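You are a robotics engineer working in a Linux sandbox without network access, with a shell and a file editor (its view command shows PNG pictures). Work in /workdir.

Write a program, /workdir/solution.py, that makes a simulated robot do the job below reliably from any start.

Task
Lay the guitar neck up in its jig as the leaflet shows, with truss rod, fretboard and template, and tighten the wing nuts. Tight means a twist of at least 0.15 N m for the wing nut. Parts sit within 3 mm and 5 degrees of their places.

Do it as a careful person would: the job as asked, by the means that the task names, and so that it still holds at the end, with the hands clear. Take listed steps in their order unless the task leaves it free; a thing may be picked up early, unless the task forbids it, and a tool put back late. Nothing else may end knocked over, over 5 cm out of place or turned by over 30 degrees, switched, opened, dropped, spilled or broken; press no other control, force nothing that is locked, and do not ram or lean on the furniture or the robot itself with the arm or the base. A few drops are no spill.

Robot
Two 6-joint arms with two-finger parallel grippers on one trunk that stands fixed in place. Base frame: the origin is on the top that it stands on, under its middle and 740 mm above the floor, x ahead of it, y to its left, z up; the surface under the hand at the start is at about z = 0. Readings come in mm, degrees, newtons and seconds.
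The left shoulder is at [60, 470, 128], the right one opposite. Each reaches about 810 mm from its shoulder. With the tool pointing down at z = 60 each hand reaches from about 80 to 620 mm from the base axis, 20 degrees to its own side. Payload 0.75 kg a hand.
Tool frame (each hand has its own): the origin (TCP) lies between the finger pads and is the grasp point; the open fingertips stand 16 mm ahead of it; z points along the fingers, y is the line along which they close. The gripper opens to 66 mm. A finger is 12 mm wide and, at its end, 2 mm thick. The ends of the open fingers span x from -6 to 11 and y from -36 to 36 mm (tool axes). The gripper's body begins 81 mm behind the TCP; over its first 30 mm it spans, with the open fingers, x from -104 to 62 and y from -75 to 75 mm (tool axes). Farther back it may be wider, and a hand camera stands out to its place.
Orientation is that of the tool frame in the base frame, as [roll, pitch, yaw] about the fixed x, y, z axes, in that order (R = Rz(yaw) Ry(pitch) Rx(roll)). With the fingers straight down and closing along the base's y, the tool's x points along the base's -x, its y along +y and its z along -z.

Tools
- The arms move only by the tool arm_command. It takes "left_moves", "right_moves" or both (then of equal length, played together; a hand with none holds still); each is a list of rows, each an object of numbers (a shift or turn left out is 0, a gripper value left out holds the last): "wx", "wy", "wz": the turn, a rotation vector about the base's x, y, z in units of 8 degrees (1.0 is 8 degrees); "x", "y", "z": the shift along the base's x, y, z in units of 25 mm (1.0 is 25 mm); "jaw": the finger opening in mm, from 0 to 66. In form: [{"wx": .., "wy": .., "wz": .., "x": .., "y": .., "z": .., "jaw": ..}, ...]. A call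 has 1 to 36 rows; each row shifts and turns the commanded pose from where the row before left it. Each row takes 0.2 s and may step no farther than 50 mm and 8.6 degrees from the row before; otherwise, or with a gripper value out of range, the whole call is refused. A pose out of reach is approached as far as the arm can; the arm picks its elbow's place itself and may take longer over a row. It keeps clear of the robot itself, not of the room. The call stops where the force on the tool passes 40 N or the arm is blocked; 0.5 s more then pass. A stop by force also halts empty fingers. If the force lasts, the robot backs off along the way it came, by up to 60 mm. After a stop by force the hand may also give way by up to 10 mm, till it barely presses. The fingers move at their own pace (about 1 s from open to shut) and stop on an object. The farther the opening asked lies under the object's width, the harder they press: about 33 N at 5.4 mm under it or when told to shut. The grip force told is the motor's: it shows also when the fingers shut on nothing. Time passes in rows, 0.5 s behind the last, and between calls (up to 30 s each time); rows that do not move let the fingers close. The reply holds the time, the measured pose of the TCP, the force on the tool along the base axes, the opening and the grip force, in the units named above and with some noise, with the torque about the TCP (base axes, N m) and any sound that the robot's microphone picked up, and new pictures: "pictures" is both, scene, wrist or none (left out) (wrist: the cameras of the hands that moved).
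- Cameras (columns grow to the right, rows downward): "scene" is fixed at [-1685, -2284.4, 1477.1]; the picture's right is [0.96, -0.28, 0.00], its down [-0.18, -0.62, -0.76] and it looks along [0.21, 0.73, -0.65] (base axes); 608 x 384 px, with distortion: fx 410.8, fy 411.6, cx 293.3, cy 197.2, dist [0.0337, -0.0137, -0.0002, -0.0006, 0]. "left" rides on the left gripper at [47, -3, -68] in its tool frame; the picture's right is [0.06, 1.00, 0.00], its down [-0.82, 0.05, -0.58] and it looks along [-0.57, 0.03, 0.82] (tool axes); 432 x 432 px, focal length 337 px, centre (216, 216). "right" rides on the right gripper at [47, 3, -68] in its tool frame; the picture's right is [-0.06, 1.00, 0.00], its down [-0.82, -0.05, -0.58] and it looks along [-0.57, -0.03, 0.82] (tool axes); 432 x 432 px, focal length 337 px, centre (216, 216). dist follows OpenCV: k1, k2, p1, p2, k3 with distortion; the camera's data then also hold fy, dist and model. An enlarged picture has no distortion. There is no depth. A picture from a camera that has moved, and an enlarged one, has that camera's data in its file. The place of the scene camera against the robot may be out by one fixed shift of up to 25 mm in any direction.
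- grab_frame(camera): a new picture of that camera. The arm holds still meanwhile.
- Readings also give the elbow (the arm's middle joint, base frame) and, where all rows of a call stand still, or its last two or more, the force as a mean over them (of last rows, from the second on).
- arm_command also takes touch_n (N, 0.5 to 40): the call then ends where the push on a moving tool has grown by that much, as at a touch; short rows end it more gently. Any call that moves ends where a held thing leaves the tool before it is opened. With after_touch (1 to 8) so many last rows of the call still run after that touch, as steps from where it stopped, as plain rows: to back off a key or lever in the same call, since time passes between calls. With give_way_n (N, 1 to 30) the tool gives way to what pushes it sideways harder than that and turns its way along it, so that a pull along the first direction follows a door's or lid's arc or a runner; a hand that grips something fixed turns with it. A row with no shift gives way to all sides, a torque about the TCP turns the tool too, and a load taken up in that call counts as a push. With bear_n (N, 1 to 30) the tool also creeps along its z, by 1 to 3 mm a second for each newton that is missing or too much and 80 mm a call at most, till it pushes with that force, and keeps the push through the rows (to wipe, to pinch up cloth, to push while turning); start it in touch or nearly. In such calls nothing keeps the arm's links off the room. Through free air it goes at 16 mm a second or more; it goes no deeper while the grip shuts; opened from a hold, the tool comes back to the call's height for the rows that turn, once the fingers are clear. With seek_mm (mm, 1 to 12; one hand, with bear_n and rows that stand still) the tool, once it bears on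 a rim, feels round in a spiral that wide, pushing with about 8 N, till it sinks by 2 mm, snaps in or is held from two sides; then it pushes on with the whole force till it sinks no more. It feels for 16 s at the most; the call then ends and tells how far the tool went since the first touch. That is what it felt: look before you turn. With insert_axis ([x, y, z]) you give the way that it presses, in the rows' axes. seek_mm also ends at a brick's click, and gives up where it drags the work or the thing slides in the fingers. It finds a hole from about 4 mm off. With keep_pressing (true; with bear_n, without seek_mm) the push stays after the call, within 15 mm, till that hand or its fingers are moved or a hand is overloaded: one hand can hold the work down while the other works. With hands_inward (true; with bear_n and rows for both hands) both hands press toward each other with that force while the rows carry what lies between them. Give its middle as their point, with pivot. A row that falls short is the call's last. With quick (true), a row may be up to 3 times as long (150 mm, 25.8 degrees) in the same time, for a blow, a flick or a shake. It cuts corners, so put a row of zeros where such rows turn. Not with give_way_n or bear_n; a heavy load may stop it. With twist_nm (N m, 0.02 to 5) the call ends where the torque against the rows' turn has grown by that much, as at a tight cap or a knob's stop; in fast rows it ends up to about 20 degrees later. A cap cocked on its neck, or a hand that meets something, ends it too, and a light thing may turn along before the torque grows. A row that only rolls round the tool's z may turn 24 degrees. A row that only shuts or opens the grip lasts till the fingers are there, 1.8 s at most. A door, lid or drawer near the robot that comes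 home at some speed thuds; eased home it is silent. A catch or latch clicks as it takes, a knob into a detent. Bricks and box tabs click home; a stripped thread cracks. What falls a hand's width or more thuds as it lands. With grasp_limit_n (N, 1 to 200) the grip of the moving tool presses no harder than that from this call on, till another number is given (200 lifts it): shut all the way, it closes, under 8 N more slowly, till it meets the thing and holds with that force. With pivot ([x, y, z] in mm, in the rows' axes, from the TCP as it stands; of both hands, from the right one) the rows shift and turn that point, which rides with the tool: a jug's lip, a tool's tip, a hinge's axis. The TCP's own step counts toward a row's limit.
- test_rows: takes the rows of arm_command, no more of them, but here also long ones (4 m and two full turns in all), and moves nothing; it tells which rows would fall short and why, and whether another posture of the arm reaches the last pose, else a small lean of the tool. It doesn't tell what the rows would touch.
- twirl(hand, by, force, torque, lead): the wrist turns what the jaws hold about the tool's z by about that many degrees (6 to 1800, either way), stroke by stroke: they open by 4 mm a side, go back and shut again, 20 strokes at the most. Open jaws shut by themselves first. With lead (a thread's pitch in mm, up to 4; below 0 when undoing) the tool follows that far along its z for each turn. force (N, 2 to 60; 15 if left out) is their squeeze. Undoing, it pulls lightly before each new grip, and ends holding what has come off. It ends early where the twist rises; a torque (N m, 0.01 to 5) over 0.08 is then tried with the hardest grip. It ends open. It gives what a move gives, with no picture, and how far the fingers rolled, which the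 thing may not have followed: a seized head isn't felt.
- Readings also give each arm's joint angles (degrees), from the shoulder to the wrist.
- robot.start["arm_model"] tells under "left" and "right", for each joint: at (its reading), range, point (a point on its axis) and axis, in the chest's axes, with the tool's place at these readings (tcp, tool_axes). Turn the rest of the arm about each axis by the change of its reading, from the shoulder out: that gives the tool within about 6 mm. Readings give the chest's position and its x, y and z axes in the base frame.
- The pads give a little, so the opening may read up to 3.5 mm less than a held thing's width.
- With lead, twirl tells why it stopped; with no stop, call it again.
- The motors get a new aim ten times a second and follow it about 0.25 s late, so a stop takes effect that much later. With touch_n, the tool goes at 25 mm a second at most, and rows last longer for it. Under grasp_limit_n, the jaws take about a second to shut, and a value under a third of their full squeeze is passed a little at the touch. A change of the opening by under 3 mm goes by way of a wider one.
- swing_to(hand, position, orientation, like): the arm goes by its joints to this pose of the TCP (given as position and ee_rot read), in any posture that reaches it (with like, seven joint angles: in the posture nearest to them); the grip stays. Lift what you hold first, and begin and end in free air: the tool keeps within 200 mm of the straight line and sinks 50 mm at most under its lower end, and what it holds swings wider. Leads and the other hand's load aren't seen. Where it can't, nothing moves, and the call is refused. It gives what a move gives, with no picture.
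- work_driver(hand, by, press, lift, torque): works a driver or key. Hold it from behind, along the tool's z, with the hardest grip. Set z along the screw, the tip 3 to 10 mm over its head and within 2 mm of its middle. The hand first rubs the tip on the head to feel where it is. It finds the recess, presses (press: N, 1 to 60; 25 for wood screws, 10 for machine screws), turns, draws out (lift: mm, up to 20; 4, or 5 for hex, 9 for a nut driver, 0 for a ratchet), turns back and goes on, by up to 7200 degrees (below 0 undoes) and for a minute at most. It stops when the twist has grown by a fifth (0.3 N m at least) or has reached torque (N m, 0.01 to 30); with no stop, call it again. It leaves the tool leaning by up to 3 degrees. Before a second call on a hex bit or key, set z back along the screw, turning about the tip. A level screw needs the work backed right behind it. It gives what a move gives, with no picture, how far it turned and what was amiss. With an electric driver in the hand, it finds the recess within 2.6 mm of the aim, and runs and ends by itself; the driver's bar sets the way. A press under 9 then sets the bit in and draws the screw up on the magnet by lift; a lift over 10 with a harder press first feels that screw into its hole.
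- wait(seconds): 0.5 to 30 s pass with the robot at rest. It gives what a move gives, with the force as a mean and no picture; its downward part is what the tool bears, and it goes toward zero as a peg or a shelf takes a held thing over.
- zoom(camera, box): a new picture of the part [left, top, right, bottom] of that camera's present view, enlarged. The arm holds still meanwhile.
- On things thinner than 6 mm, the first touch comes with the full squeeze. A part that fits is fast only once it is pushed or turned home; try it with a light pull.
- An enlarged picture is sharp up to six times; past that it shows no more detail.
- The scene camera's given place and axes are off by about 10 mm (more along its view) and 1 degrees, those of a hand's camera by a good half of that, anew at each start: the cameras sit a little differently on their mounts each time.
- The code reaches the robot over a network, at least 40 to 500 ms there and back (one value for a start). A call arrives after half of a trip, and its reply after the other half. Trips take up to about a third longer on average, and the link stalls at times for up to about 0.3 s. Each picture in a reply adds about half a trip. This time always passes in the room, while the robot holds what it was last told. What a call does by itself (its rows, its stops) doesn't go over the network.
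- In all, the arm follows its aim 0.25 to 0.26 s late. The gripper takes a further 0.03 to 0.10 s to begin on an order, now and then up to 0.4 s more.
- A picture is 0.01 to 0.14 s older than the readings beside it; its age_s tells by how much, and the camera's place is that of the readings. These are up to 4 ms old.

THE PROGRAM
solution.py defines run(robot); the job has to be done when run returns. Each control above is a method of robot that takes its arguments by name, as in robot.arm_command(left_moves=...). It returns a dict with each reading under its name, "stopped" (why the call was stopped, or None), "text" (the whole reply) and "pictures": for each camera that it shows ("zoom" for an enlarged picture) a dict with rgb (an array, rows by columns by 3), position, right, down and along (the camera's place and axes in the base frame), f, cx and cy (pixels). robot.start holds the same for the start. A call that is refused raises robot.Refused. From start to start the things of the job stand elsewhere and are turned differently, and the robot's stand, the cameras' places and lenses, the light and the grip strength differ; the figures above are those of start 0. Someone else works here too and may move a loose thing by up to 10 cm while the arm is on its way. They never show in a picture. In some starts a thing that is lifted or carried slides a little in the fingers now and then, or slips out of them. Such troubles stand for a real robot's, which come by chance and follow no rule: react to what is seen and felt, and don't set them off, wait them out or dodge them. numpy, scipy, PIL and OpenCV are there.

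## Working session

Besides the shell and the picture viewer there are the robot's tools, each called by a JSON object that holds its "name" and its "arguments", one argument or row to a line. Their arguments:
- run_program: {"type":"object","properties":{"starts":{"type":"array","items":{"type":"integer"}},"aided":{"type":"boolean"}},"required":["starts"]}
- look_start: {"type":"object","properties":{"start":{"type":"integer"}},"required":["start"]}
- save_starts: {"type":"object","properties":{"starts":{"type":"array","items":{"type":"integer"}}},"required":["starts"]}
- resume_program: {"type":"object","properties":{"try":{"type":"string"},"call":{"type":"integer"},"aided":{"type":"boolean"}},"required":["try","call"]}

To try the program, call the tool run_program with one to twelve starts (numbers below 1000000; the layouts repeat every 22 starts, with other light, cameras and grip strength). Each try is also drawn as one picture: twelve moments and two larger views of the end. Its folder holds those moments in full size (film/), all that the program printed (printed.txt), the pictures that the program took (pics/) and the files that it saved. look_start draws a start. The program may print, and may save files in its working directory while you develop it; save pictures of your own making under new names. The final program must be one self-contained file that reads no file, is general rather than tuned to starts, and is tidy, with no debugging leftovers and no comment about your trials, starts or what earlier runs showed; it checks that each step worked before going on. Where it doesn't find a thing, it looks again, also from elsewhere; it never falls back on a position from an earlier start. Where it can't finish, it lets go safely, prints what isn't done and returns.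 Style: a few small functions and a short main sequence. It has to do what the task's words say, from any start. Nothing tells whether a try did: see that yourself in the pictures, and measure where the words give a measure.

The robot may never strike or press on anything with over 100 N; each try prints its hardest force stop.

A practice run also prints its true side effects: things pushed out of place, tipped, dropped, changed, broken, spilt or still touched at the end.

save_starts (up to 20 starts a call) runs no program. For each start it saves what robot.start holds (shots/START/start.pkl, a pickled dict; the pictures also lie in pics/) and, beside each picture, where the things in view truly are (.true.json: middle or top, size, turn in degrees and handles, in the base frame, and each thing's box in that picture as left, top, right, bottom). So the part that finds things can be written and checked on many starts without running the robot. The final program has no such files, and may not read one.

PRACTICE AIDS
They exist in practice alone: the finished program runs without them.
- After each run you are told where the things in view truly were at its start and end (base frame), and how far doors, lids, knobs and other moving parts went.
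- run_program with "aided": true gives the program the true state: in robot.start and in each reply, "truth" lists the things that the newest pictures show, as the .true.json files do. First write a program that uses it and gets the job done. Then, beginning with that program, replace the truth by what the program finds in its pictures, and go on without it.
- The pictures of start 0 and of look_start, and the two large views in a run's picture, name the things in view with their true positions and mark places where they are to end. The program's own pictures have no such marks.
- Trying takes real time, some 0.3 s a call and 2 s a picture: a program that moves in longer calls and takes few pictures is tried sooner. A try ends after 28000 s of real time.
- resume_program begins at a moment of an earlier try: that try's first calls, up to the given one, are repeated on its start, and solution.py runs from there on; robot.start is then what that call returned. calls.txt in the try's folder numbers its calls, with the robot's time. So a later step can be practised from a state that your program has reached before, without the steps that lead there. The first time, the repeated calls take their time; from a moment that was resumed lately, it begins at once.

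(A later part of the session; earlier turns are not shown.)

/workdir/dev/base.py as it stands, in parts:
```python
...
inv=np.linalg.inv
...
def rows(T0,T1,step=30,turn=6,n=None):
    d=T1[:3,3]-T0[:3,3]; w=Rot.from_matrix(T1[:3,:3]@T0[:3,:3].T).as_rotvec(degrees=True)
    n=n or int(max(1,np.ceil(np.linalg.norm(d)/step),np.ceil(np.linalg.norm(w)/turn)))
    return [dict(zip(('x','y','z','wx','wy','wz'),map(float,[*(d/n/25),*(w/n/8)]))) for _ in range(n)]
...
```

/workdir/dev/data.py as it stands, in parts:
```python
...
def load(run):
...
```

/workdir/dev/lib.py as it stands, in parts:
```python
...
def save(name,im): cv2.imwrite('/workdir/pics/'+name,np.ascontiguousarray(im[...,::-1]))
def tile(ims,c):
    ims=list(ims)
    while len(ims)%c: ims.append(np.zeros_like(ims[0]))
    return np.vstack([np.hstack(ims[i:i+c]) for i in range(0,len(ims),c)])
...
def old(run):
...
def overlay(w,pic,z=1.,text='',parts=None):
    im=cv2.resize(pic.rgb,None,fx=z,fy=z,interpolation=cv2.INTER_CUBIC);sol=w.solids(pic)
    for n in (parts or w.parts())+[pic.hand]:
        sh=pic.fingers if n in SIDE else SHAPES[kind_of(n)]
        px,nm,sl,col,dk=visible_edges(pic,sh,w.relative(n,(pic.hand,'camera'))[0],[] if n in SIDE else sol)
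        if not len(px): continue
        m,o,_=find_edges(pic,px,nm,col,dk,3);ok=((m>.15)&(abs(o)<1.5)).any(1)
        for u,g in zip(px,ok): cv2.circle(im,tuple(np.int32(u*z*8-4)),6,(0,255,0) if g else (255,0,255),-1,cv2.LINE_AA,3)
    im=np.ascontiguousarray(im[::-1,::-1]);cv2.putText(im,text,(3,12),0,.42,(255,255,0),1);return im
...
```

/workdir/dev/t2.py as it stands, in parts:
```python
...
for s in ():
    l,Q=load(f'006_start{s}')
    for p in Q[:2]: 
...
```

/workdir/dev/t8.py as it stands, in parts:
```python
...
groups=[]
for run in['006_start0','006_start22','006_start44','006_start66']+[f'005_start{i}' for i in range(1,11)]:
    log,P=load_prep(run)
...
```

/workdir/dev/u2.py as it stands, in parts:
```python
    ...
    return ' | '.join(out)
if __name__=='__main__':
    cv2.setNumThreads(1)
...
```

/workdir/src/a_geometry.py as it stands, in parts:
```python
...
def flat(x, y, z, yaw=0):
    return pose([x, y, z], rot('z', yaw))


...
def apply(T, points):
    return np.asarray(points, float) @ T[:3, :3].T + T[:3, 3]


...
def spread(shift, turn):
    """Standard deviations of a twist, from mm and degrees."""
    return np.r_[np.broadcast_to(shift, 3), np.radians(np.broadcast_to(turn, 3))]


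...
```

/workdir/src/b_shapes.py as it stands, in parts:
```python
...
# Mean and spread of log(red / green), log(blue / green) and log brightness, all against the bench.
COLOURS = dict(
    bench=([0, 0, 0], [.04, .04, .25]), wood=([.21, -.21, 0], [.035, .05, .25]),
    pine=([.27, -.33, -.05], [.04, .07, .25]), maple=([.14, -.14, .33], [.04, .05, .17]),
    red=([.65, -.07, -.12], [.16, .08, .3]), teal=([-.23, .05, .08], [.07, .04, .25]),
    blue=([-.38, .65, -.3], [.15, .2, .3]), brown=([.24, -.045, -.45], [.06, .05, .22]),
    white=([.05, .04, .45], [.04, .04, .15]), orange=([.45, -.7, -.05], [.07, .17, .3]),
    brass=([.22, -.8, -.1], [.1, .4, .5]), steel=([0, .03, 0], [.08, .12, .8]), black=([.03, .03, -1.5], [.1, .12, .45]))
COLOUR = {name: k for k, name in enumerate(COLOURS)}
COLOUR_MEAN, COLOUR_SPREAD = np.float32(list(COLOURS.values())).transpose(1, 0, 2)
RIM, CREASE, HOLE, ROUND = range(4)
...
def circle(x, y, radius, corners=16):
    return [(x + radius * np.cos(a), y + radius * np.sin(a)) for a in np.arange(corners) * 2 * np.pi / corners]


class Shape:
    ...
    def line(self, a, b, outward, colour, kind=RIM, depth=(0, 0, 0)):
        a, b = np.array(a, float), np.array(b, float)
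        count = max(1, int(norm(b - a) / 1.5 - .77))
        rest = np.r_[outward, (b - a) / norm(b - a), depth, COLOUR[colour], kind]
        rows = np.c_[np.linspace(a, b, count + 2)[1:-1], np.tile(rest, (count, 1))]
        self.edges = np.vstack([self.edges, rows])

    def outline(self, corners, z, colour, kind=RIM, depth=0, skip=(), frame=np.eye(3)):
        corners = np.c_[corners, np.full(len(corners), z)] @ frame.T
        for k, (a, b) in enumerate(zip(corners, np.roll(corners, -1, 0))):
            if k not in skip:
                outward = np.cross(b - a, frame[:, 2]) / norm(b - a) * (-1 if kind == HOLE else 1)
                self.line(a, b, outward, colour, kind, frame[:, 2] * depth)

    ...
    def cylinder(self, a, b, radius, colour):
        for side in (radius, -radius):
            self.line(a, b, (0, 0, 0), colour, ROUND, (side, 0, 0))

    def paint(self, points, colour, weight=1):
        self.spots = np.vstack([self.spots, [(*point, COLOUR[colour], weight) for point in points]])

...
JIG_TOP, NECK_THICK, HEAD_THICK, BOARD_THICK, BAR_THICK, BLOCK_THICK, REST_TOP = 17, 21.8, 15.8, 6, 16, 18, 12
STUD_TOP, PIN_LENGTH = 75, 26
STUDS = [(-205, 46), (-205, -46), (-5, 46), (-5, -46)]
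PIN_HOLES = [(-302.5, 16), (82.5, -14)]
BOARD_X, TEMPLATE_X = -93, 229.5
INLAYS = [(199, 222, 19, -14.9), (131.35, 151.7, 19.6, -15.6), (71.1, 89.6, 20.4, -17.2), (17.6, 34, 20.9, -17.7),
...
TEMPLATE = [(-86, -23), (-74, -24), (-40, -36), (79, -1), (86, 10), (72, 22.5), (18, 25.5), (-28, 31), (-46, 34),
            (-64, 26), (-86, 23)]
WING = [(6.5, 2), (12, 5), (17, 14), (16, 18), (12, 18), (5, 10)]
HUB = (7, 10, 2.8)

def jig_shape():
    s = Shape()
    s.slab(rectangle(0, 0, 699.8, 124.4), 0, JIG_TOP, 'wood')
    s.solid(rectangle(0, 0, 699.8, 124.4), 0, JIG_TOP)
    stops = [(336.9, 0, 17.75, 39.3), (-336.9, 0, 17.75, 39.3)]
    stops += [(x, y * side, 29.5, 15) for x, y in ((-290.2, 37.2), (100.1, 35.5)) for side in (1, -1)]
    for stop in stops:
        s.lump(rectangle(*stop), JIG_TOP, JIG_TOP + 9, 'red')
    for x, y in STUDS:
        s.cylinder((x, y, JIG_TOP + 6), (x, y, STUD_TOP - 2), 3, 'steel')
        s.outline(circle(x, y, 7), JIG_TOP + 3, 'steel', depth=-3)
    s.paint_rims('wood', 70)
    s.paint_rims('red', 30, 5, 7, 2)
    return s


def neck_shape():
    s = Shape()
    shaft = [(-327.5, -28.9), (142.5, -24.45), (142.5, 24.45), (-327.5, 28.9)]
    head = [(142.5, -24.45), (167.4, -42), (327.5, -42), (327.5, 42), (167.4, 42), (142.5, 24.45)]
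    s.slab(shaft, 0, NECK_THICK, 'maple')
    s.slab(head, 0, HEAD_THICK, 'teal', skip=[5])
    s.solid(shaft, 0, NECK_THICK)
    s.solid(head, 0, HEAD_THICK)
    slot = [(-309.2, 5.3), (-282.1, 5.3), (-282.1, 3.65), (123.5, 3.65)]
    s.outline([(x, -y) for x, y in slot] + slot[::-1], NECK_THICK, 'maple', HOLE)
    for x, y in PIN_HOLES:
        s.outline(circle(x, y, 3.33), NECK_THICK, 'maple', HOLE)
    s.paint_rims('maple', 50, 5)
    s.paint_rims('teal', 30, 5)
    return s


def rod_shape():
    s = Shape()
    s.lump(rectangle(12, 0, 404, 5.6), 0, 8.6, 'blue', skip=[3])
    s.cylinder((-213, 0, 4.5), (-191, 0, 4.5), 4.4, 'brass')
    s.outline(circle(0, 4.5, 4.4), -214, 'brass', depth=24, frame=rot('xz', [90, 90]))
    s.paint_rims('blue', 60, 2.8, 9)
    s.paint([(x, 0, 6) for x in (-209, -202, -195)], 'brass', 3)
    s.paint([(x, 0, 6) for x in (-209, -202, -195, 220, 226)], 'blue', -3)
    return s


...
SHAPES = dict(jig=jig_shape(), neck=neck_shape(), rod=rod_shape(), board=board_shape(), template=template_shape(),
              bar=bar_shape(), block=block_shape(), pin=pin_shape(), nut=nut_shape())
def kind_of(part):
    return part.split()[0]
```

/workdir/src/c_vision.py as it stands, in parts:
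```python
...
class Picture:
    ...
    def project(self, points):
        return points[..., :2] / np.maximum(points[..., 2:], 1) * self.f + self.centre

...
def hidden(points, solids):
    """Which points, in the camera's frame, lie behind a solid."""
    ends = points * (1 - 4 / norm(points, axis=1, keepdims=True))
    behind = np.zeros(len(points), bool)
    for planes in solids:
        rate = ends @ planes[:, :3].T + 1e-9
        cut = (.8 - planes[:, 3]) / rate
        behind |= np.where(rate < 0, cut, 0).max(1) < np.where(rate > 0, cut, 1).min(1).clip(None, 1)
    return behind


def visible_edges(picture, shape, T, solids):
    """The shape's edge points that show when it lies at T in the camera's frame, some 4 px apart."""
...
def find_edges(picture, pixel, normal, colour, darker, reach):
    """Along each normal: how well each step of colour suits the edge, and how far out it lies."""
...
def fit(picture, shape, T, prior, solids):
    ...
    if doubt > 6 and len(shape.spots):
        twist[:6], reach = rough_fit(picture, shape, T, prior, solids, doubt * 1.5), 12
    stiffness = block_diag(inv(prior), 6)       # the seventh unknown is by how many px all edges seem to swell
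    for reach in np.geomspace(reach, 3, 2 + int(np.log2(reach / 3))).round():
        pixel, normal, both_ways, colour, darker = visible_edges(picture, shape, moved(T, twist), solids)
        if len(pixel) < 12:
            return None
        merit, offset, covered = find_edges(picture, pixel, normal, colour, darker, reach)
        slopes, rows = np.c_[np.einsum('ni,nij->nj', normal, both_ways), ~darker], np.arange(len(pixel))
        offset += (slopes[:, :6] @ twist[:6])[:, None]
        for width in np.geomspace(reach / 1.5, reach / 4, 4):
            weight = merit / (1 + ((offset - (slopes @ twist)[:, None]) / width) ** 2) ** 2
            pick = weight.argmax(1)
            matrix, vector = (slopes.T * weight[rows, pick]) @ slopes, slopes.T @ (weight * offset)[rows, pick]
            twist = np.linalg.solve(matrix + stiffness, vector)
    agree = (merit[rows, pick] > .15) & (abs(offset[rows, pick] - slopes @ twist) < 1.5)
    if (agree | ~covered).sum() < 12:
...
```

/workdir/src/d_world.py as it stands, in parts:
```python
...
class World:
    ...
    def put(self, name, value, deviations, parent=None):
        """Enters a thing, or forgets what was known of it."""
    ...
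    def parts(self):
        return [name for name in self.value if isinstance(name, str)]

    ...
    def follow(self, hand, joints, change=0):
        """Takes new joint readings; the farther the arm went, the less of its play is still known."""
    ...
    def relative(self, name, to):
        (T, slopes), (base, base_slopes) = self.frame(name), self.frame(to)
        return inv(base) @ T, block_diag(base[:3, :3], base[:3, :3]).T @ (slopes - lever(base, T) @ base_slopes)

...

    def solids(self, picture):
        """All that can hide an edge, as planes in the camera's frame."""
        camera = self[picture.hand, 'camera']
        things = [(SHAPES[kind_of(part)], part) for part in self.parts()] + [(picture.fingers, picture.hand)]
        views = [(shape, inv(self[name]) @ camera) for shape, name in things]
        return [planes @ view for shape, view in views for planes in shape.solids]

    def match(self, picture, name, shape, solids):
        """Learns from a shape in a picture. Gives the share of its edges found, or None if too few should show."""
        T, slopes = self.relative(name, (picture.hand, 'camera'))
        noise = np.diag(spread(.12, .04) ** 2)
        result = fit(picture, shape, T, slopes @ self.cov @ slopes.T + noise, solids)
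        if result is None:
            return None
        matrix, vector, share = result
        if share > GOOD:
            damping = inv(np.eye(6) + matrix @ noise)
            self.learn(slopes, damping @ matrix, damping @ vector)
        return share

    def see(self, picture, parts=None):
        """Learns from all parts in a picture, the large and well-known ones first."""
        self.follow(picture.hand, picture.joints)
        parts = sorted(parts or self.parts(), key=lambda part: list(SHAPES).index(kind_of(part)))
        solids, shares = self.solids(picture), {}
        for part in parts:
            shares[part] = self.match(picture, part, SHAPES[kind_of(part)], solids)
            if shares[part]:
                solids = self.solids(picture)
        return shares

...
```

```bash
cd /workdir/dev && cat > u4.py <<'EOF'
from lib import *
w,P=old('006_start'+sys.argv[1])
for p in P[:3]:
    if not p.zoom: w.follow(p.hand,p.joints);w.match(p,p.hand,p.fingers,[])
g=spread([4,4,.05],[.02,.02,2])
for n,T in dict(jig=flat(368,165,0,-90),neck=flat(237,136,0,-89),board=flat(536,351,12,-90),rod=flat(473,351,12,-90),template=flat(486,-149,12,-90),block=flat(378,-266,0,-69)).items(): w.put(n,T,g)
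w.put('bar 0',flat(626,-204,0,58),g);w.put('bar 1',flat(515,47,0,-86),g)
for k,y in enumerate((22,-22)): w.put(f'pin {k}',flat(0,y,9),spread([.3,.3,.2],.5),'block')
for k,T in enumerate((flat(348,555,0,33),flat(402,608,0,105))): w.put(f'nut {k}',T,spread([3,3,.05],[.05,.05,10]))
D={}
for rep in range(2):
  for k,p in enumerate(P):
    if p.i>=51: continue
    sh=w.see(p)
    if rep==0: continue
    print(k,p.hand[0],'Z' if p.zoom else '',{n:round(float(v),2) for n,v in sh.items() if v is not None},w.value[p.hand,'play'])
    p.w=pickle.loads(pickle.dumps(w));sol=w.solids(p)
    for n,v in sh.items():
        if not v or v<.5 or kind_of(n)=='nut': continue
        S=SHAPES[kind_of(n)].spots;S=S[S[:,4]>0];X=apply(w.relative(n,(p.hand,'camera'))[0],S[:,:3]);u=p.project(X)
        ok=(X[:,2]>30)&(abs(u-216)<210).all(1)&~hidden(X,sol)
        for a,c in zip(u[ok].astype(int),S[ok,3]): D.setdefault((kind_of(n),list(COLOUR)[int(c)],p.zoom),[]).append(p.colours[a[1],a[0]])
    p.maps={}
for k,v in sorted(D.items()): print(k,len(v),np.median(v,0),np.percentile(v,5,0),np.percentile(v,95,0))
pickle.dump(P,open(f'cl{sys.argv[1]}.pkl','wb'))
EOF
OMP_NUM_THREADS=1 python3 u4.py 0
```

```text
0 r  {'jig': 0.71, 'template': 1.0, 'bar 0': 0.91, 'block': 0.88} [ 0.02 -0.01  0.01  0.02  0.03 -0.03]
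1 l  {'jig': 0.95, 'rod': 0.97, 'board': 0.78, 'bar 1': 1.0} [ 0.02  0.02  0.05 -0.05  0.01 -0.09]
2 l  {'board': 0.9, 'bar 1': 1.0} [ 0.02  0.    0.02 -0.02  0.   -0.07]
3 l Z {} [ 0.02  0.    0.02 -0.02  0.   -0.07]
4 l  {'jig': 0.51, 'rod': 1.0, 'board': 0.87} [ 0.   -0.   -0.06 -0.07 -0.01  0.03]
5 l  {'jig': 1.0, 'rod': 1.0, 'board': 0.92} [-0.01 -0.03 -0.01 -0.03  0.08  0.02]
6 l Z {'rod': 1.0, 'board': 0.72} [-0.01 -0.02 -0.05  0.    0.07 -0.  ]
7 l  {'jig': 0.92, 'rod': 0.97, 'board': 0.8} [-0.   -0.01 -0.02  0.05 -0.    0.01]
8 l  {'jig': 1.0, 'rod': 0.8, 'board': 0.82} [ 0.   -0.05 -0.04  0.11  0.07  0.02]
9 l Z {'rod': 0.6, 'board': 1.0} [ 0.   -0.05 -0.03  0.12  0.05  0.02]
10 l Z {'board': 0.9} [-0.01 -0.06 -0.01  0.12  0.02  0.02]
11 l  {'jig': 0.87, 'rod': 0.89, 'board': 0.9} [ 0.03 -0.03 -0.06  0.07 -0.01 -0.04]
12 l Z {'rod': 1.0, 'board': 0.84} [ 0.03 -0.03 -0.06  0.06  0.01 -0.03]
13 l  {'jig': 0.76, 'board': 1.0, 'nut 0': 0.46, 'nut 1': 0.75} [ 0.04 -0.02  0.05  0.12 -0.03 -0.02]
14 l Z {'nut 1': 0.13} [ 0.04 -0.02  0.05  0.12 -0.02 -0.02]
15 l  {'jig': 0.24, 'rod': 1.0, 'board': 0.8, 'nut 0': 0.75, 'nut 1': 0.5} [ 0.02 -0.03 -0.    0.1  -0.05 -0.01]
16 l Z {'nut 0': 0.58} [ 0.02 -0.05  0.03  0.13  0.    0.02]
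17 l  {'jig': 0.37, 'nut 0': 0.76, 'nut 1': 0.47} [ 0.02  0.01 -0.1   0.13 -0.09 -0.02]
18 l Z {'nut 0': 0.34} [ 0.02  0.01 -0.1   0.13 -0.09 -0.02]
19 l  {'jig': 0.78, 'neck': 1.0, 'rod': 0.86, 'nut 0': 0.73, 'nut 1': 0.76} [-0.    0.   -0.08  0.05 -0.1   0.17]
20 l  {'jig': 0.64, 'rod': 0.97, 'board': 0.84, 'nut 0': 0.58} [-0.04  0.02  0.    0.03  0.    0.11]
21 l Z {'jig': 0.51} [-0.03  0.    0.05  0.04 -0.01  0.07]
22 l  {'jig': 0.47, 'rod': 0.97, 'board': 0.78} [-0.03  0.    0.14 -0.05 -0.04 -0.02]
23 l Z {'jig': 0.29} [-0.03  0.    0.14 -0.05 -0.04 -0.02]
24 l  {'jig': 0.72, 'neck': 0.98, 'rod': 0.89, 'board': 0.69, 'template': 1.0, 'bar 0': 0.52, 'bar 1': 0.72, 'block': 0.5} [-0.06 -0.03 -0.07 -0.18  0.04  0.05]
25 l  {'jig': 0.73, 'neck': 1.0, 'rod': 1.0, 'bar 1': 0.75} [-0.02  0.07 -0.04 -0.05 -0.12  0.02]
26 l Z {'neck': 1.0} [-0.03  0.05 -0.04 -0.1  -0.04  0.01]
27 l  {'jig': 0.88, 'neck': 1.0, 'rod': 0.98, 'board': 0.72, 'nut 0': 0.59, 'nut 1': 0.51} [ 0.01  0.05 -0.01  0.    0.02 -0.01]
28 l Z {'neck': 1.0} [ 0.01  0.05 -0.01 -0.    0.02 -0.02]
29 l  {'jig': 0.79, 'neck': 1.0, 'rod': 0.95, 'board': 0.72} [-0.   -0.    0.03  0.06  0.04  0.01]
30 l  {'jig': 0.36, 'neck': 1.0, 'rod': 1.0, 'board': 0.76} [ 0.03 -0.01 -0.02  0.02  0.07 -0.01]
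31 l  {'jig': 0.76, 'neck': 1.0, 'rod': 0.96, 'template': 1.0, 'bar 0': 0.84, 'bar 1': 1.0, 'block': 0.91} [ 0.02  0.01 -0.02 -0.21  0.1   0.04]
32 l  {'jig': 0.81, 'neck': 1.0, 'rod': 1.0, 'board': 0.75, 'template': 1.0, 'bar 0': 1.0, 'bar 1': 1.0} [ 0.03  0.05  0.06 -0.12  0.12 -0.11]
33 l  {'jig': 0.81, 'neck': 1.0, 'rod': 1.0, 'board': 0.72, 'bar 1': 1.0} [ 0.01  0.04  0.06 -0.04  0.01 -0.06]
34 r  {'jig': 0.71, 'neck': 1.0, 'rod': 0.8, 'board': 0.72} [-0.04  0.06  0.09 -0.11  0.09  0.04]
35 r Z {'jig': 0.04, 'neck': 1.0} [-0.04  0.05  0.09 -0.1   0.08  0.02]
36 r  {'jig': 0.63, 'neck': 0.96, 'template': 0.88, 'bar 0': 0.8, 'bar 1': 1.0, 'block': 0.72} [ 0.    0.05  0.07 -0.05  0.01 -0.09]
37 r Z {'neck': 0.78} [-0.    0.07  0.09 -0.07 -0.04 -0.06]
38 r  {'jig': 0.11, 'neck': 1.0, 'template': 1.0, 'bar 0': 0.82, 'block': 1.0} [ 0.01  0.    0.01 -0.   -0.01  0.  ]
39 r  {'jig': 0.75, 'neck': 1.0, 'rod': 0.24, 'board': 0.66, 'template': 1.0, 'bar 1': 0.66, 'block': 1.0} [-0.    0.    0.04 -0.04  0.05 -0.  ]
40 r  {'jig': 0.62, 'neck': 1.0, 'template': 1.0, 'bar 0': 0.83, 'block': 1.0} [ 0.    0.01 -0.   -0.01 -0.06 -0.05]
41 r  {'jig': 1.0, 'template': 1.0, 'bar 0': 0.82, 'block': 1.0} [ 0.01 -0.04 -0.02  0.04  0.04 -0.  ]
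42 r Z {'template': 0.35} [ 0.01 -0.04 -0.02  0.04  0.03 -0.  ]
43 r  {'jig': 0.46, 'rod': 1.0, 'board': 0.67, 'template': 1.0, 'bar 0': 1.0, 'bar 1': 1.0} [-0.02 -0.04 -0.04  0.02  0.01  0.04]
44 r  {'bar 0': 0.91} [ 0.02 -0.05 -0.06  0.08 -0.02  0.01]
45 r Z {'bar 0': 0.97} [ 0.   -0.08 -0.08  0.13  0.02  0.01]
46 r  {'template': 0.1, 'block': 1.0} [ 0.02 -0.03 -0.13  0.02 -0.15 -0.07]
47 r Z {'block': 1.0, 'pin 0': 0.15, 'pin 1': 0.13} [ 0.02 -0.05 -0.12  0.04 -0.07  0.01]
48 r  {'jig': 0.36, 'template': 1.0, 'bar 0': 0.76, 'block': 1.0} [-0.    0.01  0.03  0.06 -0.02  0.08]
49 r Z {'block': 1.0, 'pin 1': 0.1} [ 0.   -0.    0.    0.06  0.03  0.08]
50 r  {'jig': 0.65, 'neck': 1.0, 'template': 1.0, 'block': 1.0} [ 0.    0.04  0.02 -0.02 -0.08 -0.07]
('bar', 'orange', False) 713 [ 0.41 -0.59 -0.09  0.  ] [ 0.27 -0.7  -0.32  0.  ] [ 0.46 -0.36  0.01  1.  ]
('bar', 'orange', True) 40 [ 0.44 -0.66 -0.3   0.  ] [ 0.4  -0.73 -0.42  0.  ] [ 0.49 -0.61 -0.11  0.56]
('block', 'pine', False) 333 [ 0.25 -0.3  -0.07  0.  ] [ 0.18 -0.35 -0.26  0.  ] [ 0.28 -0.17  0.04  1.  ]
('block', 'pine', True) 65 [ 0.26 -0.31 -0.03  0.  ] [ 0.25 -0.34 -0.17  0.  ] [ 0.28 -0.29  0.04  0.94]
('board', 'brown', False) 471 [ 0.22 -0.05 -0.42  0.  ] [ 0.07 -0.06 -0.54  0.  ] [0.24 0.03 0.07 0.  ]
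('board', 'brown', True) 26 [ 0.23 -0.05 -0.47  0.  ] [ 0.2  -0.07 -0.5   0.  ] [ 0.24 -0.04 -0.42  0.  ]
('board', 'white', False) 129 [0.04 0.05 0.47 0.  ] [0.03 0.05 0.39 0.  ] [0.04 0.06 0.54 1.  ]
('board', 'white', True) 8 [0.04 0.05 0.45 0.  ] [0.03 0.05 0.43 0.  ] [0.04 0.06 0.49 0.  ]
('jig', 'red', False) 183 [ 0.6  -0.08 -0.15  0.  ] [ 0.42 -0.11 -0.38  0.  ] [ 0.67 -0.03  0.1   0.25]
('jig', 'red', True) 15 [ 0.52 -0.05 -0.05  0.  ] [ 0.49 -0.08 -0.07  0.  ] [ 0.61 -0.05  0.06  0.  ]
('jig', 'wood', False) 481 [ 0.2  -0.2   0.01  0.  ] [ 0.17 -0.22 -0.14  0.  ] [ 0.22 -0.16  0.13  0.  ]
('jig', 'wood', True) 11 [ 0.2  -0.19  0.13  0.  ] [ 0.19 -0.2   0.03  0.  ] [ 0.21 -0.18  0.17  0.  ]
('neck', 'maple', False) 319 [ 0.1  -0.11  0.35  0.  ] [ 0.01 -0.16  0.22  0.  ] [ 0.15 -0.03  0.46  1.  ]
('neck', 'maple', True) 34 [ 0.11 -0.12  0.37  0.  ] [ 0.03 -0.14  0.27  0.  ] [ 0.13 -0.1   0.4   1.  ]
('neck', 'teal', False) 173 [-0.19  0.06  0.08  0.  ] [-0.23  0.05 -0.05  0.  ] [-0.18  0.07  0.17  0.  ]
('neck', 'teal', True) 21 [-0.19  0.06  0.1   0.  ] [-0.22  0.05  0.02  0.  ] [-0.19  0.07  0.26  0.  ]
('rod', 'blue', False) 515 [-0.34  0.57 -0.26  0.  ] [-0.44  0.53 -0.36  0.  ] [-0.28  0.62 -0.12  0.  ]
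('rod', 'blue', True) 16 [-0.31  0.54 -0.12  0.  ] [-0.43  0.51 -0.32  0.  ] [-0.26  0.61 -0.07  0.  ]
('rod', 'brass', False) 18 [ 0.11 -0.19  0.33  0.  ] [ 0.1  -0.86 -0.35  0.  ] [ 0.24 -0.14  0.43  0.66]
('rod', 'brass', True) 6 [ 0.16 -0.52  0.03  0.37] [ 0.05 -0.91 -0.49  0.  ] [ 0.27 -0.08  0.42  0.91]
('template', 'red', False) 84 [ 0.4   0.02 -0.07  0.  ] [ 0.21 -0.03 -0.4   0.  ] [0.79 0.04 0.19 0.  ]
('template', 'white', False) 509 [0.03 0.05 0.41 1.  ] [0.   0.03 0.3  0.  ] [0.04 0.08 0.47 1.  ]
```

```bash
cd /workdir/dev && cat > u5.py <<'EOF'
from lib import *
def wire(w,pic,z=1.,text=''):
    im=cv2.resize(pic.rgb,None,fx=z,fy=z,interpolation=cv2.INTER_CUBIC);sol=w.solids(pic)
    return overlay(w,pic,z,text)
P=pickle.load(open('cl0.pkl','rb'))
save('a.png',tile([overlay(P[k].w,P[k],1.15,str(k)) for k in map(int,sys.argv[1:])],3))
EOF
python3 u5.py 14 16 18 21 23 38 42 47 49
```

```text
(no output)
```

View /workdir/pics/a.png

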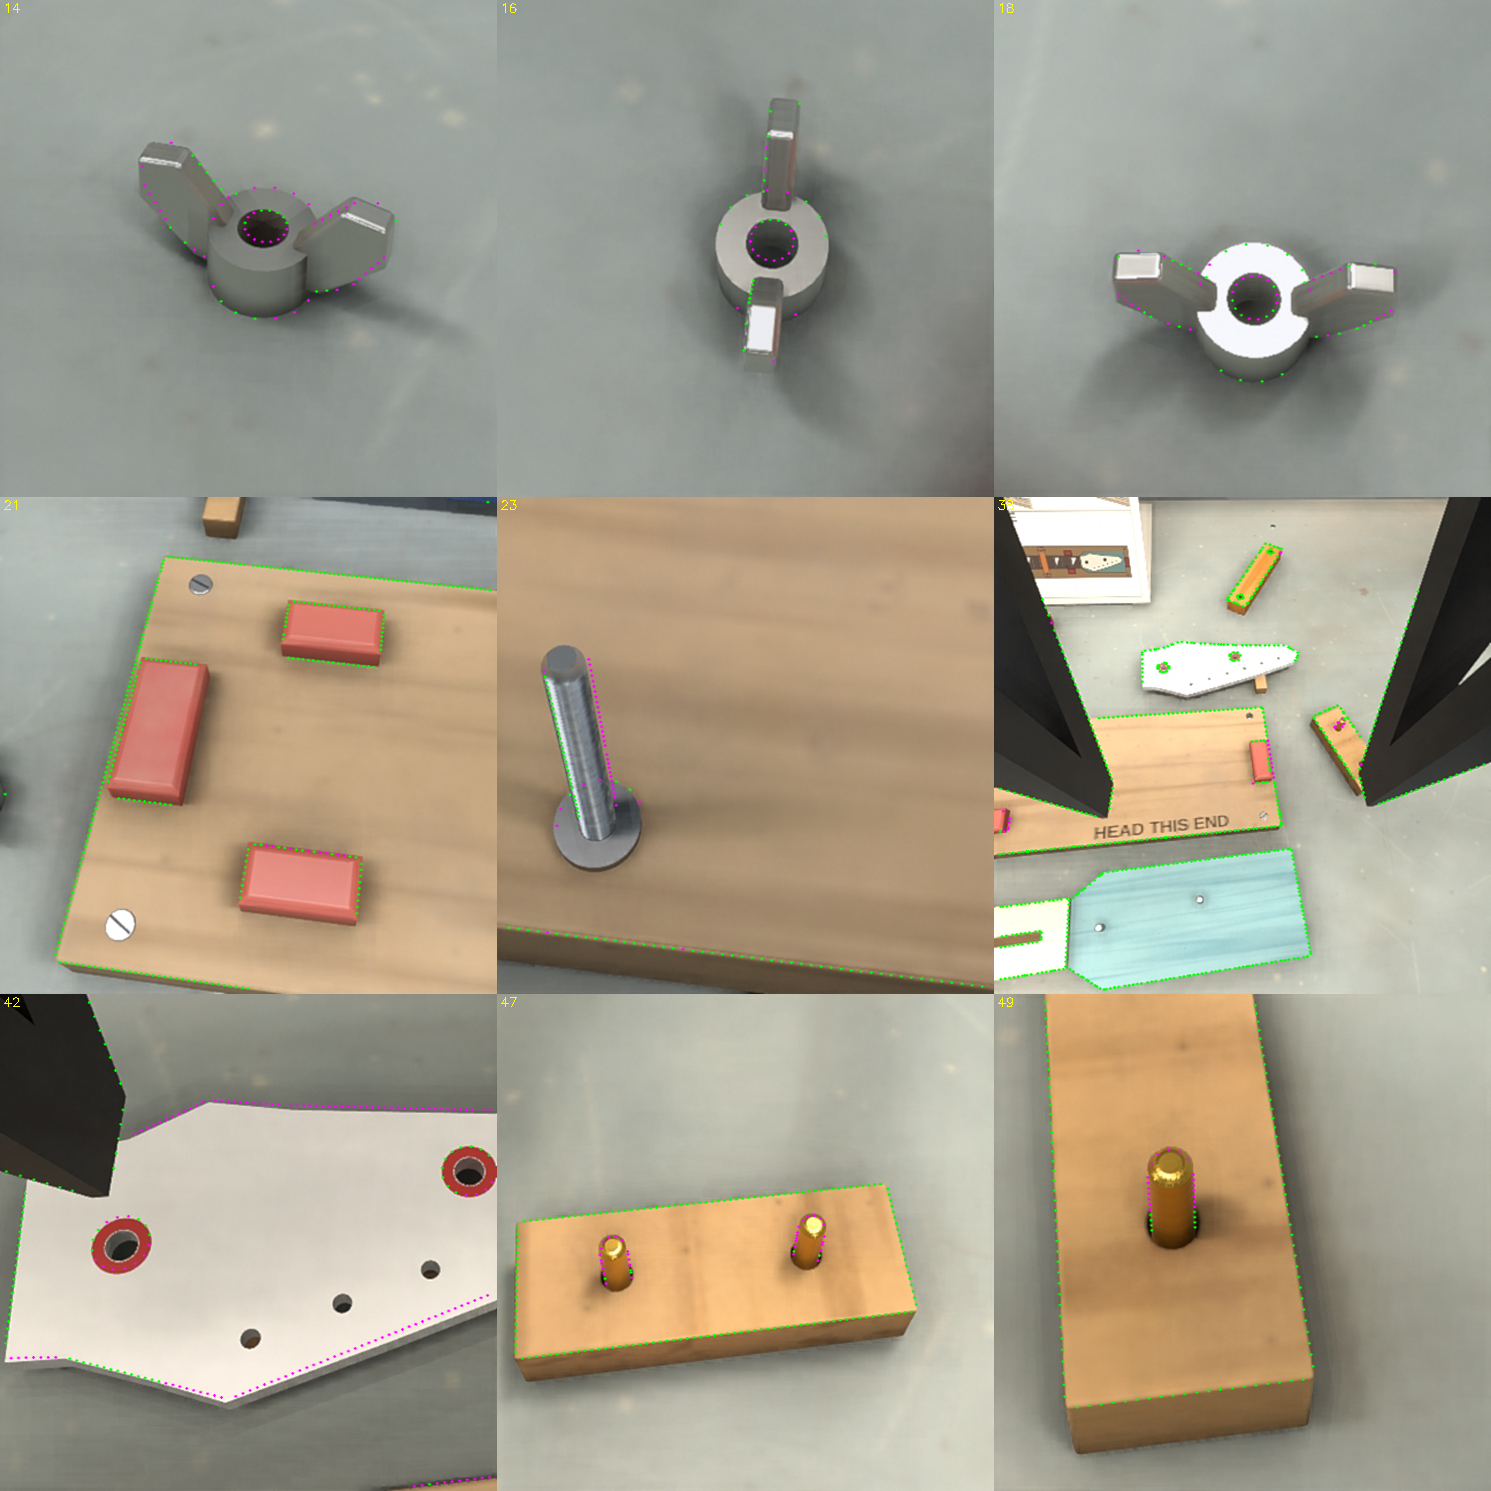

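```bash
cd /workdir/src && python3 - <<'EOF'
s=open('b_shapes.py').read()
a=s.index('COLOURS = dict');b=s.index('COLOUR = {')
s=s[:a]+'''COLOURS = dict(
    bench=([0, 0, 0], [.04, .04, .25]), wood=([.2, -.2, 0], [.035, .045, .25]),
    pine=([.255, -.31, -.05], [.035, .055, .25]), maple=([.13, -.13, .33], [.04, .05, .17]),
    red=([.62, -.05, -.15], [.17, .08, .3]), teal=([-.2, .06, .08], [.06, .04, .25]),
    blue=([-.35, .58, -.28], [.13, .17, .3]), brown=([.22, -.05, -.45], [.06, .05, .22]),
    white=([.04, .04, .42], [.04, .04, .17]), orange=([.44, -.65, -.1], [.07, .14, .3]),
    brass=([.3, -.95, -.2], [.17, .45, .5]), steel=([0, .03, 0], [.08, .12, .8]),
    black=([.03, .03, -1.5], [.1, .12, .45]))
'''+s[b:]
s=s.replace("HUB = (7, 10, 2.8)","HUB = (7, 10, 3.2)").replace("WING = [(6.5, 2), (12, 5), (17, 14), (16, 18), (12, 18), (5, 10)]","WING = [(7, 2), (12, 5), (17, 13.5), (16.5, 18), (11.5, 18), (5, 10)]")
s=s.replace("""    s.paint([(x, 0, 6) for x in (-209, -202, -195)], 'brass', 3)
    s.paint([(x, 0, 6) for x in (-209, -202, -195, 220, 226)], 'blue', -3)""","""    s.paint([(x, 0, 8.6) for x in (-209, -202, -195)], 'bench', -5)
    s.paint([(x, 0, 8.6) for x in (-209, -202, -195, 220, 226)], 'blue', -3)
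    s.paint([(x, 0, 8.6) for x in (-220, -226, 220, 226)], 'bench', 2)""")
s=s.replace("""        s.outline(circle(x, y, 3.33), NECK_THICK, 'maple', HOLE)
""","""        s.outline(circle(x, y, 3.33), NECK_THICK, 'maple', HOLE)
    for x, y in PEGS:
        s.cylinder((x, y, HEAD_THICK + 1), (x, y, 25), 3, 'steel')
        s.outline(circle(x, y, 3, 10), 25, 'steel', depth=-9)
""").replace("BOARD_X, TEMPLATE_X","PEGS = [(165.5, 0), (243.5, 10)]\nBOARD_X, TEMPLATE_X")
s=s.replace("""        s.outline(circle(x, y, 7), JIG_TOP + 3, 'steel', depth=-3)""","""        s.outline(circle(x, y, 2.8, 10), STUD_TOP - 1, 'steel', depth=-9)
        s.outline(circle(x, y, 7), JIG_TOP + 2, 'steel', depth=-2)""")
open('b_shapes.py','w').write(s)
s=open('d_world.py').read()
a=s.index('    def solids');b=s.index('    def match')
s=s[:a]+'''    def solids(self, picture, part):
        """All that can hide a part's edges, as planes in the camera's frame; other things count a little larger."""
        camera = self[picture.hand, 'camera']
        things = [(SHAPES[kind_of(name)], name) for name in self.parts()] + [(picture.fingers, picture.hand)]
        views = [(shape, inv(self[name]) @ camera, -.3 if name == part else .8) for shape, name in things]
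        return [planes @ view - [0, 0, 0, grow] for shape, view, grow in views for planes in shape.solids]

'''+s[b:]
s=s.replace("""        solids, shares = self.solids(picture), {}
        for part in parts:
            shares[part] = self.match(picture, part, SHAPES[kind_of(part)], solids)
            if shares[part]:
                solids = self.solids(picture)
        return shares""","""        return {part: self.match(picture, part, SHAPES[kind_of(part)], self.solids(picture, part)) for part in parts}""")
open('d_world.py','w').write(s)
s=open('c_vision.py').read().replace("cut = (.8 - planes[:, 3]) / rate","cut = -planes[:, 3] / rate");open('c_vision.py','w').write(s)
s=open('../dev/lib.py').read().replace(";sol=w.solids(pic)","").replace("else sol)","else w.solids(pic,n))");open('../dev/lib.py','w').write(s)
EOF
cd ../dev && cat > u4.py <<'EOF'
from lib import *
from multiprocessing import Pool
import copy
def edge_obs(w,p,n,reach=6):
    sh=SHAPES[kind_of(n)];T=w.relative(n,(p.hand,'camera'))[0];s2=copy.copy(sh);s2.edges=sh.edges.copy();s2.edges[:,12]=np.arange(len(sh.edges))
    px,nm,sl,k,dk=visible_edges(p,s2,T,w.solids(p,n))
    if len(px)<3: return np.zeros((0,7))
    m,o,_=find_edges(p,px,nm,sh.edges[k,12].astype(int),dk,reach);W=m/(1+(o/4)**2);j=W.argmax(1);r=np.arange(len(j))
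    A=np.einsum('ni,nij->nj',nm,sl[:,:,:3])@T[:3,:3]
    return np.c_[k,o[r,j],m[r,j],A,norm(A,axis=1)]
def one(s):
  w,P=old(f'006_start{s}')
  for p in P[:3]:
    if not p.zoom: w.follow(p.hand,p.joints);w.match(p,p.hand,p.fingers,[])
  g=spread([4,4,.05],[.02,.02,2])
  for n,T in dict(jig=flat(368,165,0,-90),neck=flat(237,136,0,-89),board=flat(536,351,12,-90),rod=flat(473,351,12,-90),template=flat(486,-149,12,-90),block=flat(378,-266,0,-69)).items(): w.put(n,T,g)
  w.put('bar 0',flat(626,-204,0,58),g);w.put('bar 1',flat(515,47,0,-86),g)
  for k,y in enumerate((22,-22)): w.put(f'pin {k}',flat(0,y,9),spread([.3,.3,.2],.5),'block')
  for k,T in enumerate((flat(348,555,0,33),flat(402,608,0,105))): w.put(f'nut {k}',T,spread([3,3,.05],[.05,.05,10]))
  D={};S={}
  for rep in range(2):
    for k,p in enumerate(P):
      if p.i>=51: continue
      sh=w.see(p);p.maps={}
      if rep==0: continue
      p.w=copy.deepcopy(w)
      for n,v in sh.items():
        if v is not None: S.setdefault(kind_of(n),[]).append(round(v,2))
        if v and v>.1: D.setdefault(kind_of(n),[]).append(edge_obs(w,p,n))
  pickle.dump(P,open(f'cl{s}.pkl','wb'))
  return D,S
def report(kind,O,groups):
    E=SHAPES[kind].edges
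    for name,sel in groups.items():
        o=O[sel[O[:,0].astype(int)]];rows=E[o[:,0].astype(int)]
        if len(o)<8: print(kind,name,'few');continue
        sw=np.where(rows[:,13]==ROUND,o[:,6],(o[:,3:6]*rows[:,3:6]).sum(1));A=np.c_[o[:,3:6],sw];x=np.zeros(4)
        for sg in(4,2,1,1):
            W=o[:,2]/(1+((o[:,1]-A@x)/sg)**2)**2;H=(A.T*W)@A+np.eye(4)*.3;x=np.linalg.solve(H,A.T@(W*o[:,1]))
        print(kind,name,len(o),'xyz,swell',x,'+-',np.sqrt(np.diag(inv(H))),'inl',(W>.2).mean().round(2))
if __name__=='__main__':
    cv2.setNumThreads(1);R=Pool(2).map(one,[0,22,44,66]);O={k:np.vstack([a for D,_ in R for a in D.get(k,[])]) for k in SHAPES};pickle.dump(O,open('obs.pkl','wb'))
    for k in SHAPES: v=np.concatenate([S[k] for _,S in R]);print(k,len(v),np.percentile(v,[2,10,30,50]))
    near=lambda E,x,y,r:norm(E[:,:2]-[x,y],axis=1)<r
    E=SHAPES['jig'].edges;st=E[:,12]==COLOUR['steel'];rd=E[:,12]==COLOUR['red'];G={}
    for x,y in STUDS: G[f'stud{x,y}']=near(E,x,y,9)&(E[:,13]==ROUND)
    G['studtop']=st&(E[:,2]>60)&(E[:,13]==RIM);G['washer']=st&(E[:,2]<25)&(E[:,13]==RIM)
    for nm,x in(('heel',-290),('nut',100)):
        for top in(0,1):
            b=rd&(abs(E[:,0]-x)<20)&((E[:,2]>20)==top);G[f'{nm} in top{top}']=b&(E[:,4]*E[:,1]<-1);G[f'{nm} out top{top}']=b&(E[:,4]*E[:,1]>1)
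            G[f'{nm} +x top{top}']=b&(E[:,3]>.5);G[f'{nm} -x top{top}']=b&(E[:,3]<-.5)
    for top in(0,1):
        b=rd&(abs(E[:,0])>320)&((E[:,2]>20)==top);G[f'end in top{top}']=b&(E[:,3]*E[:,0]<-1);G[f'end out top{top}']=b&(E[:,3]*E[:,0]>1);G[f'end side top{top}']=b&(abs(E[:,4])>.5)
    report('jig',O['jig'],G)
    E=SHAPES['neck'].edges;report('neck',O['neck'],{f'{p}':near(E,*p,5) for p in PEGS+PIN_HOLES})
    E=SHAPES['template'].edges;report('template',O['template'],{f'{p}':near(E,*p,8) for p in((-64,0),(14,10))})
    E=SHAPES['nut'].edges;hub=near(E,0,0,7.05)&(abs(E[:,11])>1);report('nut',O['nut'],dict(bore=E[:,13]==HOLE,top=hub&(E[:,2]>5),foot=hub&(E[:,2]<5),wingtop=E[:,5]>.95))
    E=SHAPES['pin'].edges;report('pin',O['pin'],dict(side=E[:,13]==ROUND,top=(E[:,13]==RIM)&(E[:,2]>20)))
    E=SHAPES['template'].edges;o=O['template'];out=[]
    for k in np.flatnonzero(E[:,12]==COLOUR['white']):
        q=o[(o[:,0]==k)&(o[:,2]>.2)]
        if len(q)>3:
            sw=q[:,3:6]@E[k,3:6];out.append(E[k,:2]+E[k,3:5]*(q[:,1]*sw).sum()/(sw**2).sum())
    out=np.array(out);np.save('tpl.npy',out);im=np.full((640,1500,3),255,np.uint8)
    for x in range(-90,91,10): cv2.line(im,(750+8*x,0),(750+8*x,640),(220,220,220));cv2.putText(im,str(x),(750+8*x,12),0,.4,(0,0,0))
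    for y in range(-30,31,10): cv2.line(im,(0,320-8*y),(1500,320-8*y),(220,220,220));cv2.putText(im,str(y),(0,320-8*y),0,.4,(0,0,0))
    cv2.polylines(im,[np.int32(np.array(TEMPLATE)*[8,-8]+[750,320])],True,(0,0,255))
    for p in out: cv2.circle(im,tuple(np.int32(p*[8,-8]+[750,320])),2,(255,0,0),-1)
    save('b.png',im)
EOF
time OMP_NUM_THREADS=1 python3 u4.py
```

```text
jig 135 [0.09 0.27 0.47 0.6 ]
neck 77 [0.12 0.88 0.99 1.  ]
rod 98 [0.61 0.8  0.97 1.  ]
board 95 [0.66 0.71 0.77 0.82]
template 55 [0.12 0.54 1.   1.  ]
bar 86 [0.58 0.74 0.89 0.96]
block 52 [0.41 0.65 0.91 1.  ]
pin 20 [0.   0.   0.11 0.13]
nut 63 [0.2  0.28 0.43 0.56]
jig stud(-205, 46) 583 xyz,swell [-0.19 -0.23  0.   -0.58] +- [0.06 0.09 1.83 0.05] inl 0.74
jig stud(-205, -46) 954 xyz,swell [-0.2   0.   -0.   -0.14] +- [0.02 0.03 1.83 0.01] inl 0.88
jig stud(-5, 46) 851 xyz,swell [-0.3   0.03  0.   -0.45] +- [0.07 0.08 1.83 0.05] inl 0.68
jig stud(-5, -46) 680 xyz,swell [-0.06 -0.04  0.    0.04] +- [0.07 0.05 1.83 0.04] inl 0.86
jig studtop 517 xyz,swell [-0.1   0.05 -1.02 -0.58] +- [0.05 0.07 0.13 0.07] inl 0.77
jig washer 1371 xyz,swell [-0.09  0.17  0.67  0.09] +- [0.04 0.04 0.11 0.03] inl 0.83
jig heel in top0 311 xyz,swell [0.   0.18 0.8  0.24] +- [1.83 0.08 0.22 0.1 ] inl 0.89
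jig heel out top0 296 xyz,swell [0.   0.27 0.74 0.41] +- [1.83 0.28 0.31 0.28] inl 0.95
jig heel +x top0 234 xyz,swell [0.13 0.   0.54 0.13] +- [1.29 1.83 0.36 1.29] inl 0.68
jig heel -x top0 85 xyz,swell [-0.02 -0.    0.21  0.02] +- [1.29 1.83 1.01 1.29] inl 0.86
jig heel in top1 359 xyz,swell [0.   0.22 0.03 0.21] +- [1.83 0.07 0.31 0.07] inl 0.96
jig heel out top1 348 xyz,swell [0.   0.05 0.09 0.4 ] +- [1.83 0.05 0.17 0.08] inl 0.93
jig heel +x top1 173 xyz,swell [ 0.01 -0.    0.84  0.01] +- [1.29 1.83 0.4  1.29] inl 0.91
jig heel -x top1 283 xyz,swell [-0.09  0.   -0.1   0.09] +- [1.29 1.83 0.23 1.29] inl 0.88
jig nut in top0 194 xyz,swell [-0.    0.34 -4.18 -1.11] +- [1.83 0.38 0.79 0.42] inl 0.54
jig nut out top0 227 xyz,swell [ 0.   -0.13 -1.6  -0.23] +- [1.83 0.15 0.65 0.22] inl 0.51
jig nut +x top0 85 xyz,swell [-1.43  0.    1.33 -1.43] +- [1.35 1.83 1.09 1.35] inl 0.15
jig nut -x top0 193 xyz,swell [-0.13 -0.    0.65  0.13] +- [1.29 1.83 0.34 1.29] inl 0.54
jig nut in top1 244 xyz,swell [-0.   -0.44  1.18  1.02] +- [1.83 0.14 0.46 0.2 ] inl 0.91
jig nut out top1 217 xyz,swell [ 0.   -0.89  3.02  0.57] +- [1.83 0.2  0.57 0.2 ] inl 0.93
jig nut +x top1 183 xyz,swell [ 0.   -0.    0.74  0.  ] +- [1.29 1.83 0.22 1.29] inl 0.97
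jig nut -x top1 66 xyz,swell [-0.06  0.    0.34  0.06] +- [1.33 1.83 0.74 1.33] inl 1.0
jig end in top0 635 xyz,swell [ 1.49 -0.    6.43 -0.09] +- [0.05 1.83 0.37 0.09] inl 0.66
jig end out top0 145 xyz,swell [0.71 0.   3.06 0.59] +- [0.11 1.83 0.96 0.18] inl 0.63
jig end side top0 432 xyz,swell [-0.   -0.33  1.18 -0.02] +- [1.83 0.09 0.36 0.13] inl 0.74
jig end in top1 271 xyz,swell [ 2.14 -0.   -0.42 -0.17] +- [0.07 1.83 0.35 0.08] inl 0.75
jig end out top1 527 xyz,swell [0.57 0.   0.41 0.48] +- [0.04 1.83 0.16 0.05] inl 0.88
jig end side top1 427 xyz,swell [ 0.    0.13 -0.54  0.65] +- [1.83 0.05 0.2  0.09] inl 0.9
neck (165.5, 0) 218 xyz,swell [-0.06  0.48 -2.1  -0.49] +- [0.12 0.1  0.47 0.09] inl 0.56
neck (243.5, 10) 128 xyz,swell [ 0.7   0.24 -1.32 -0.82] +- [0.17 0.19 0.75 0.13] inl 0.7
neck (-302.5, 16) 316 xyz,swell [-0.01  0.02  0.29 -0.06] +- [0.03 0.03 0.11 0.02] inl 1.0
neck (82.5, -14) 242 xyz,swell [-0.11 -0.   -0.25  0.  ] +- [0.09 0.06 0.13 0.04] inl 1.0
template (-64, 0) 440 xyz,swell [ 0.07 -0.06  0.13  0.14] +- [0.06 0.08 0.16 0.03] inl 0.98
template (14, 10) 531 xyz,swell [0.   0.32 0.31 0.07] +- [0.05 0.09 0.14 0.04] inl 0.98
nut bore 607 xyz,swell [ 0.01 -0.01 -0.21 -0.12] +- [0.02 0.02 0.05 0.01] inl 0.89
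nut top 425 xyz,swell [ 0.01  0.07 -0.4   0.3 ] +- [0.05 0.03 0.18 0.06] inl 0.53
nut foot 356 xyz,swell [ 0.03 -0.06  0.63  0.17] +- [0.05 0.05 0.17 0.06] inl 0.67
nut wingtop 175 xyz,swell [ 0.   -0.04 -0.23 -0.23] +- [1.83 0.04 1.29 1.29] inl 0.58
pin side 206 xyz,swell [ 0.03  0.16 -0.    0.01] +- [0.03 0.05 1.83 0.03] inl 0.28
pin top 71 xyz,swell [ 0.01  0.02 -0.26  0.55] +- [0.17 0.13 0.51 0.2 ] inl 0.32
real	1m8.213s
user	2m4.375s
sys	0m4.603s
```

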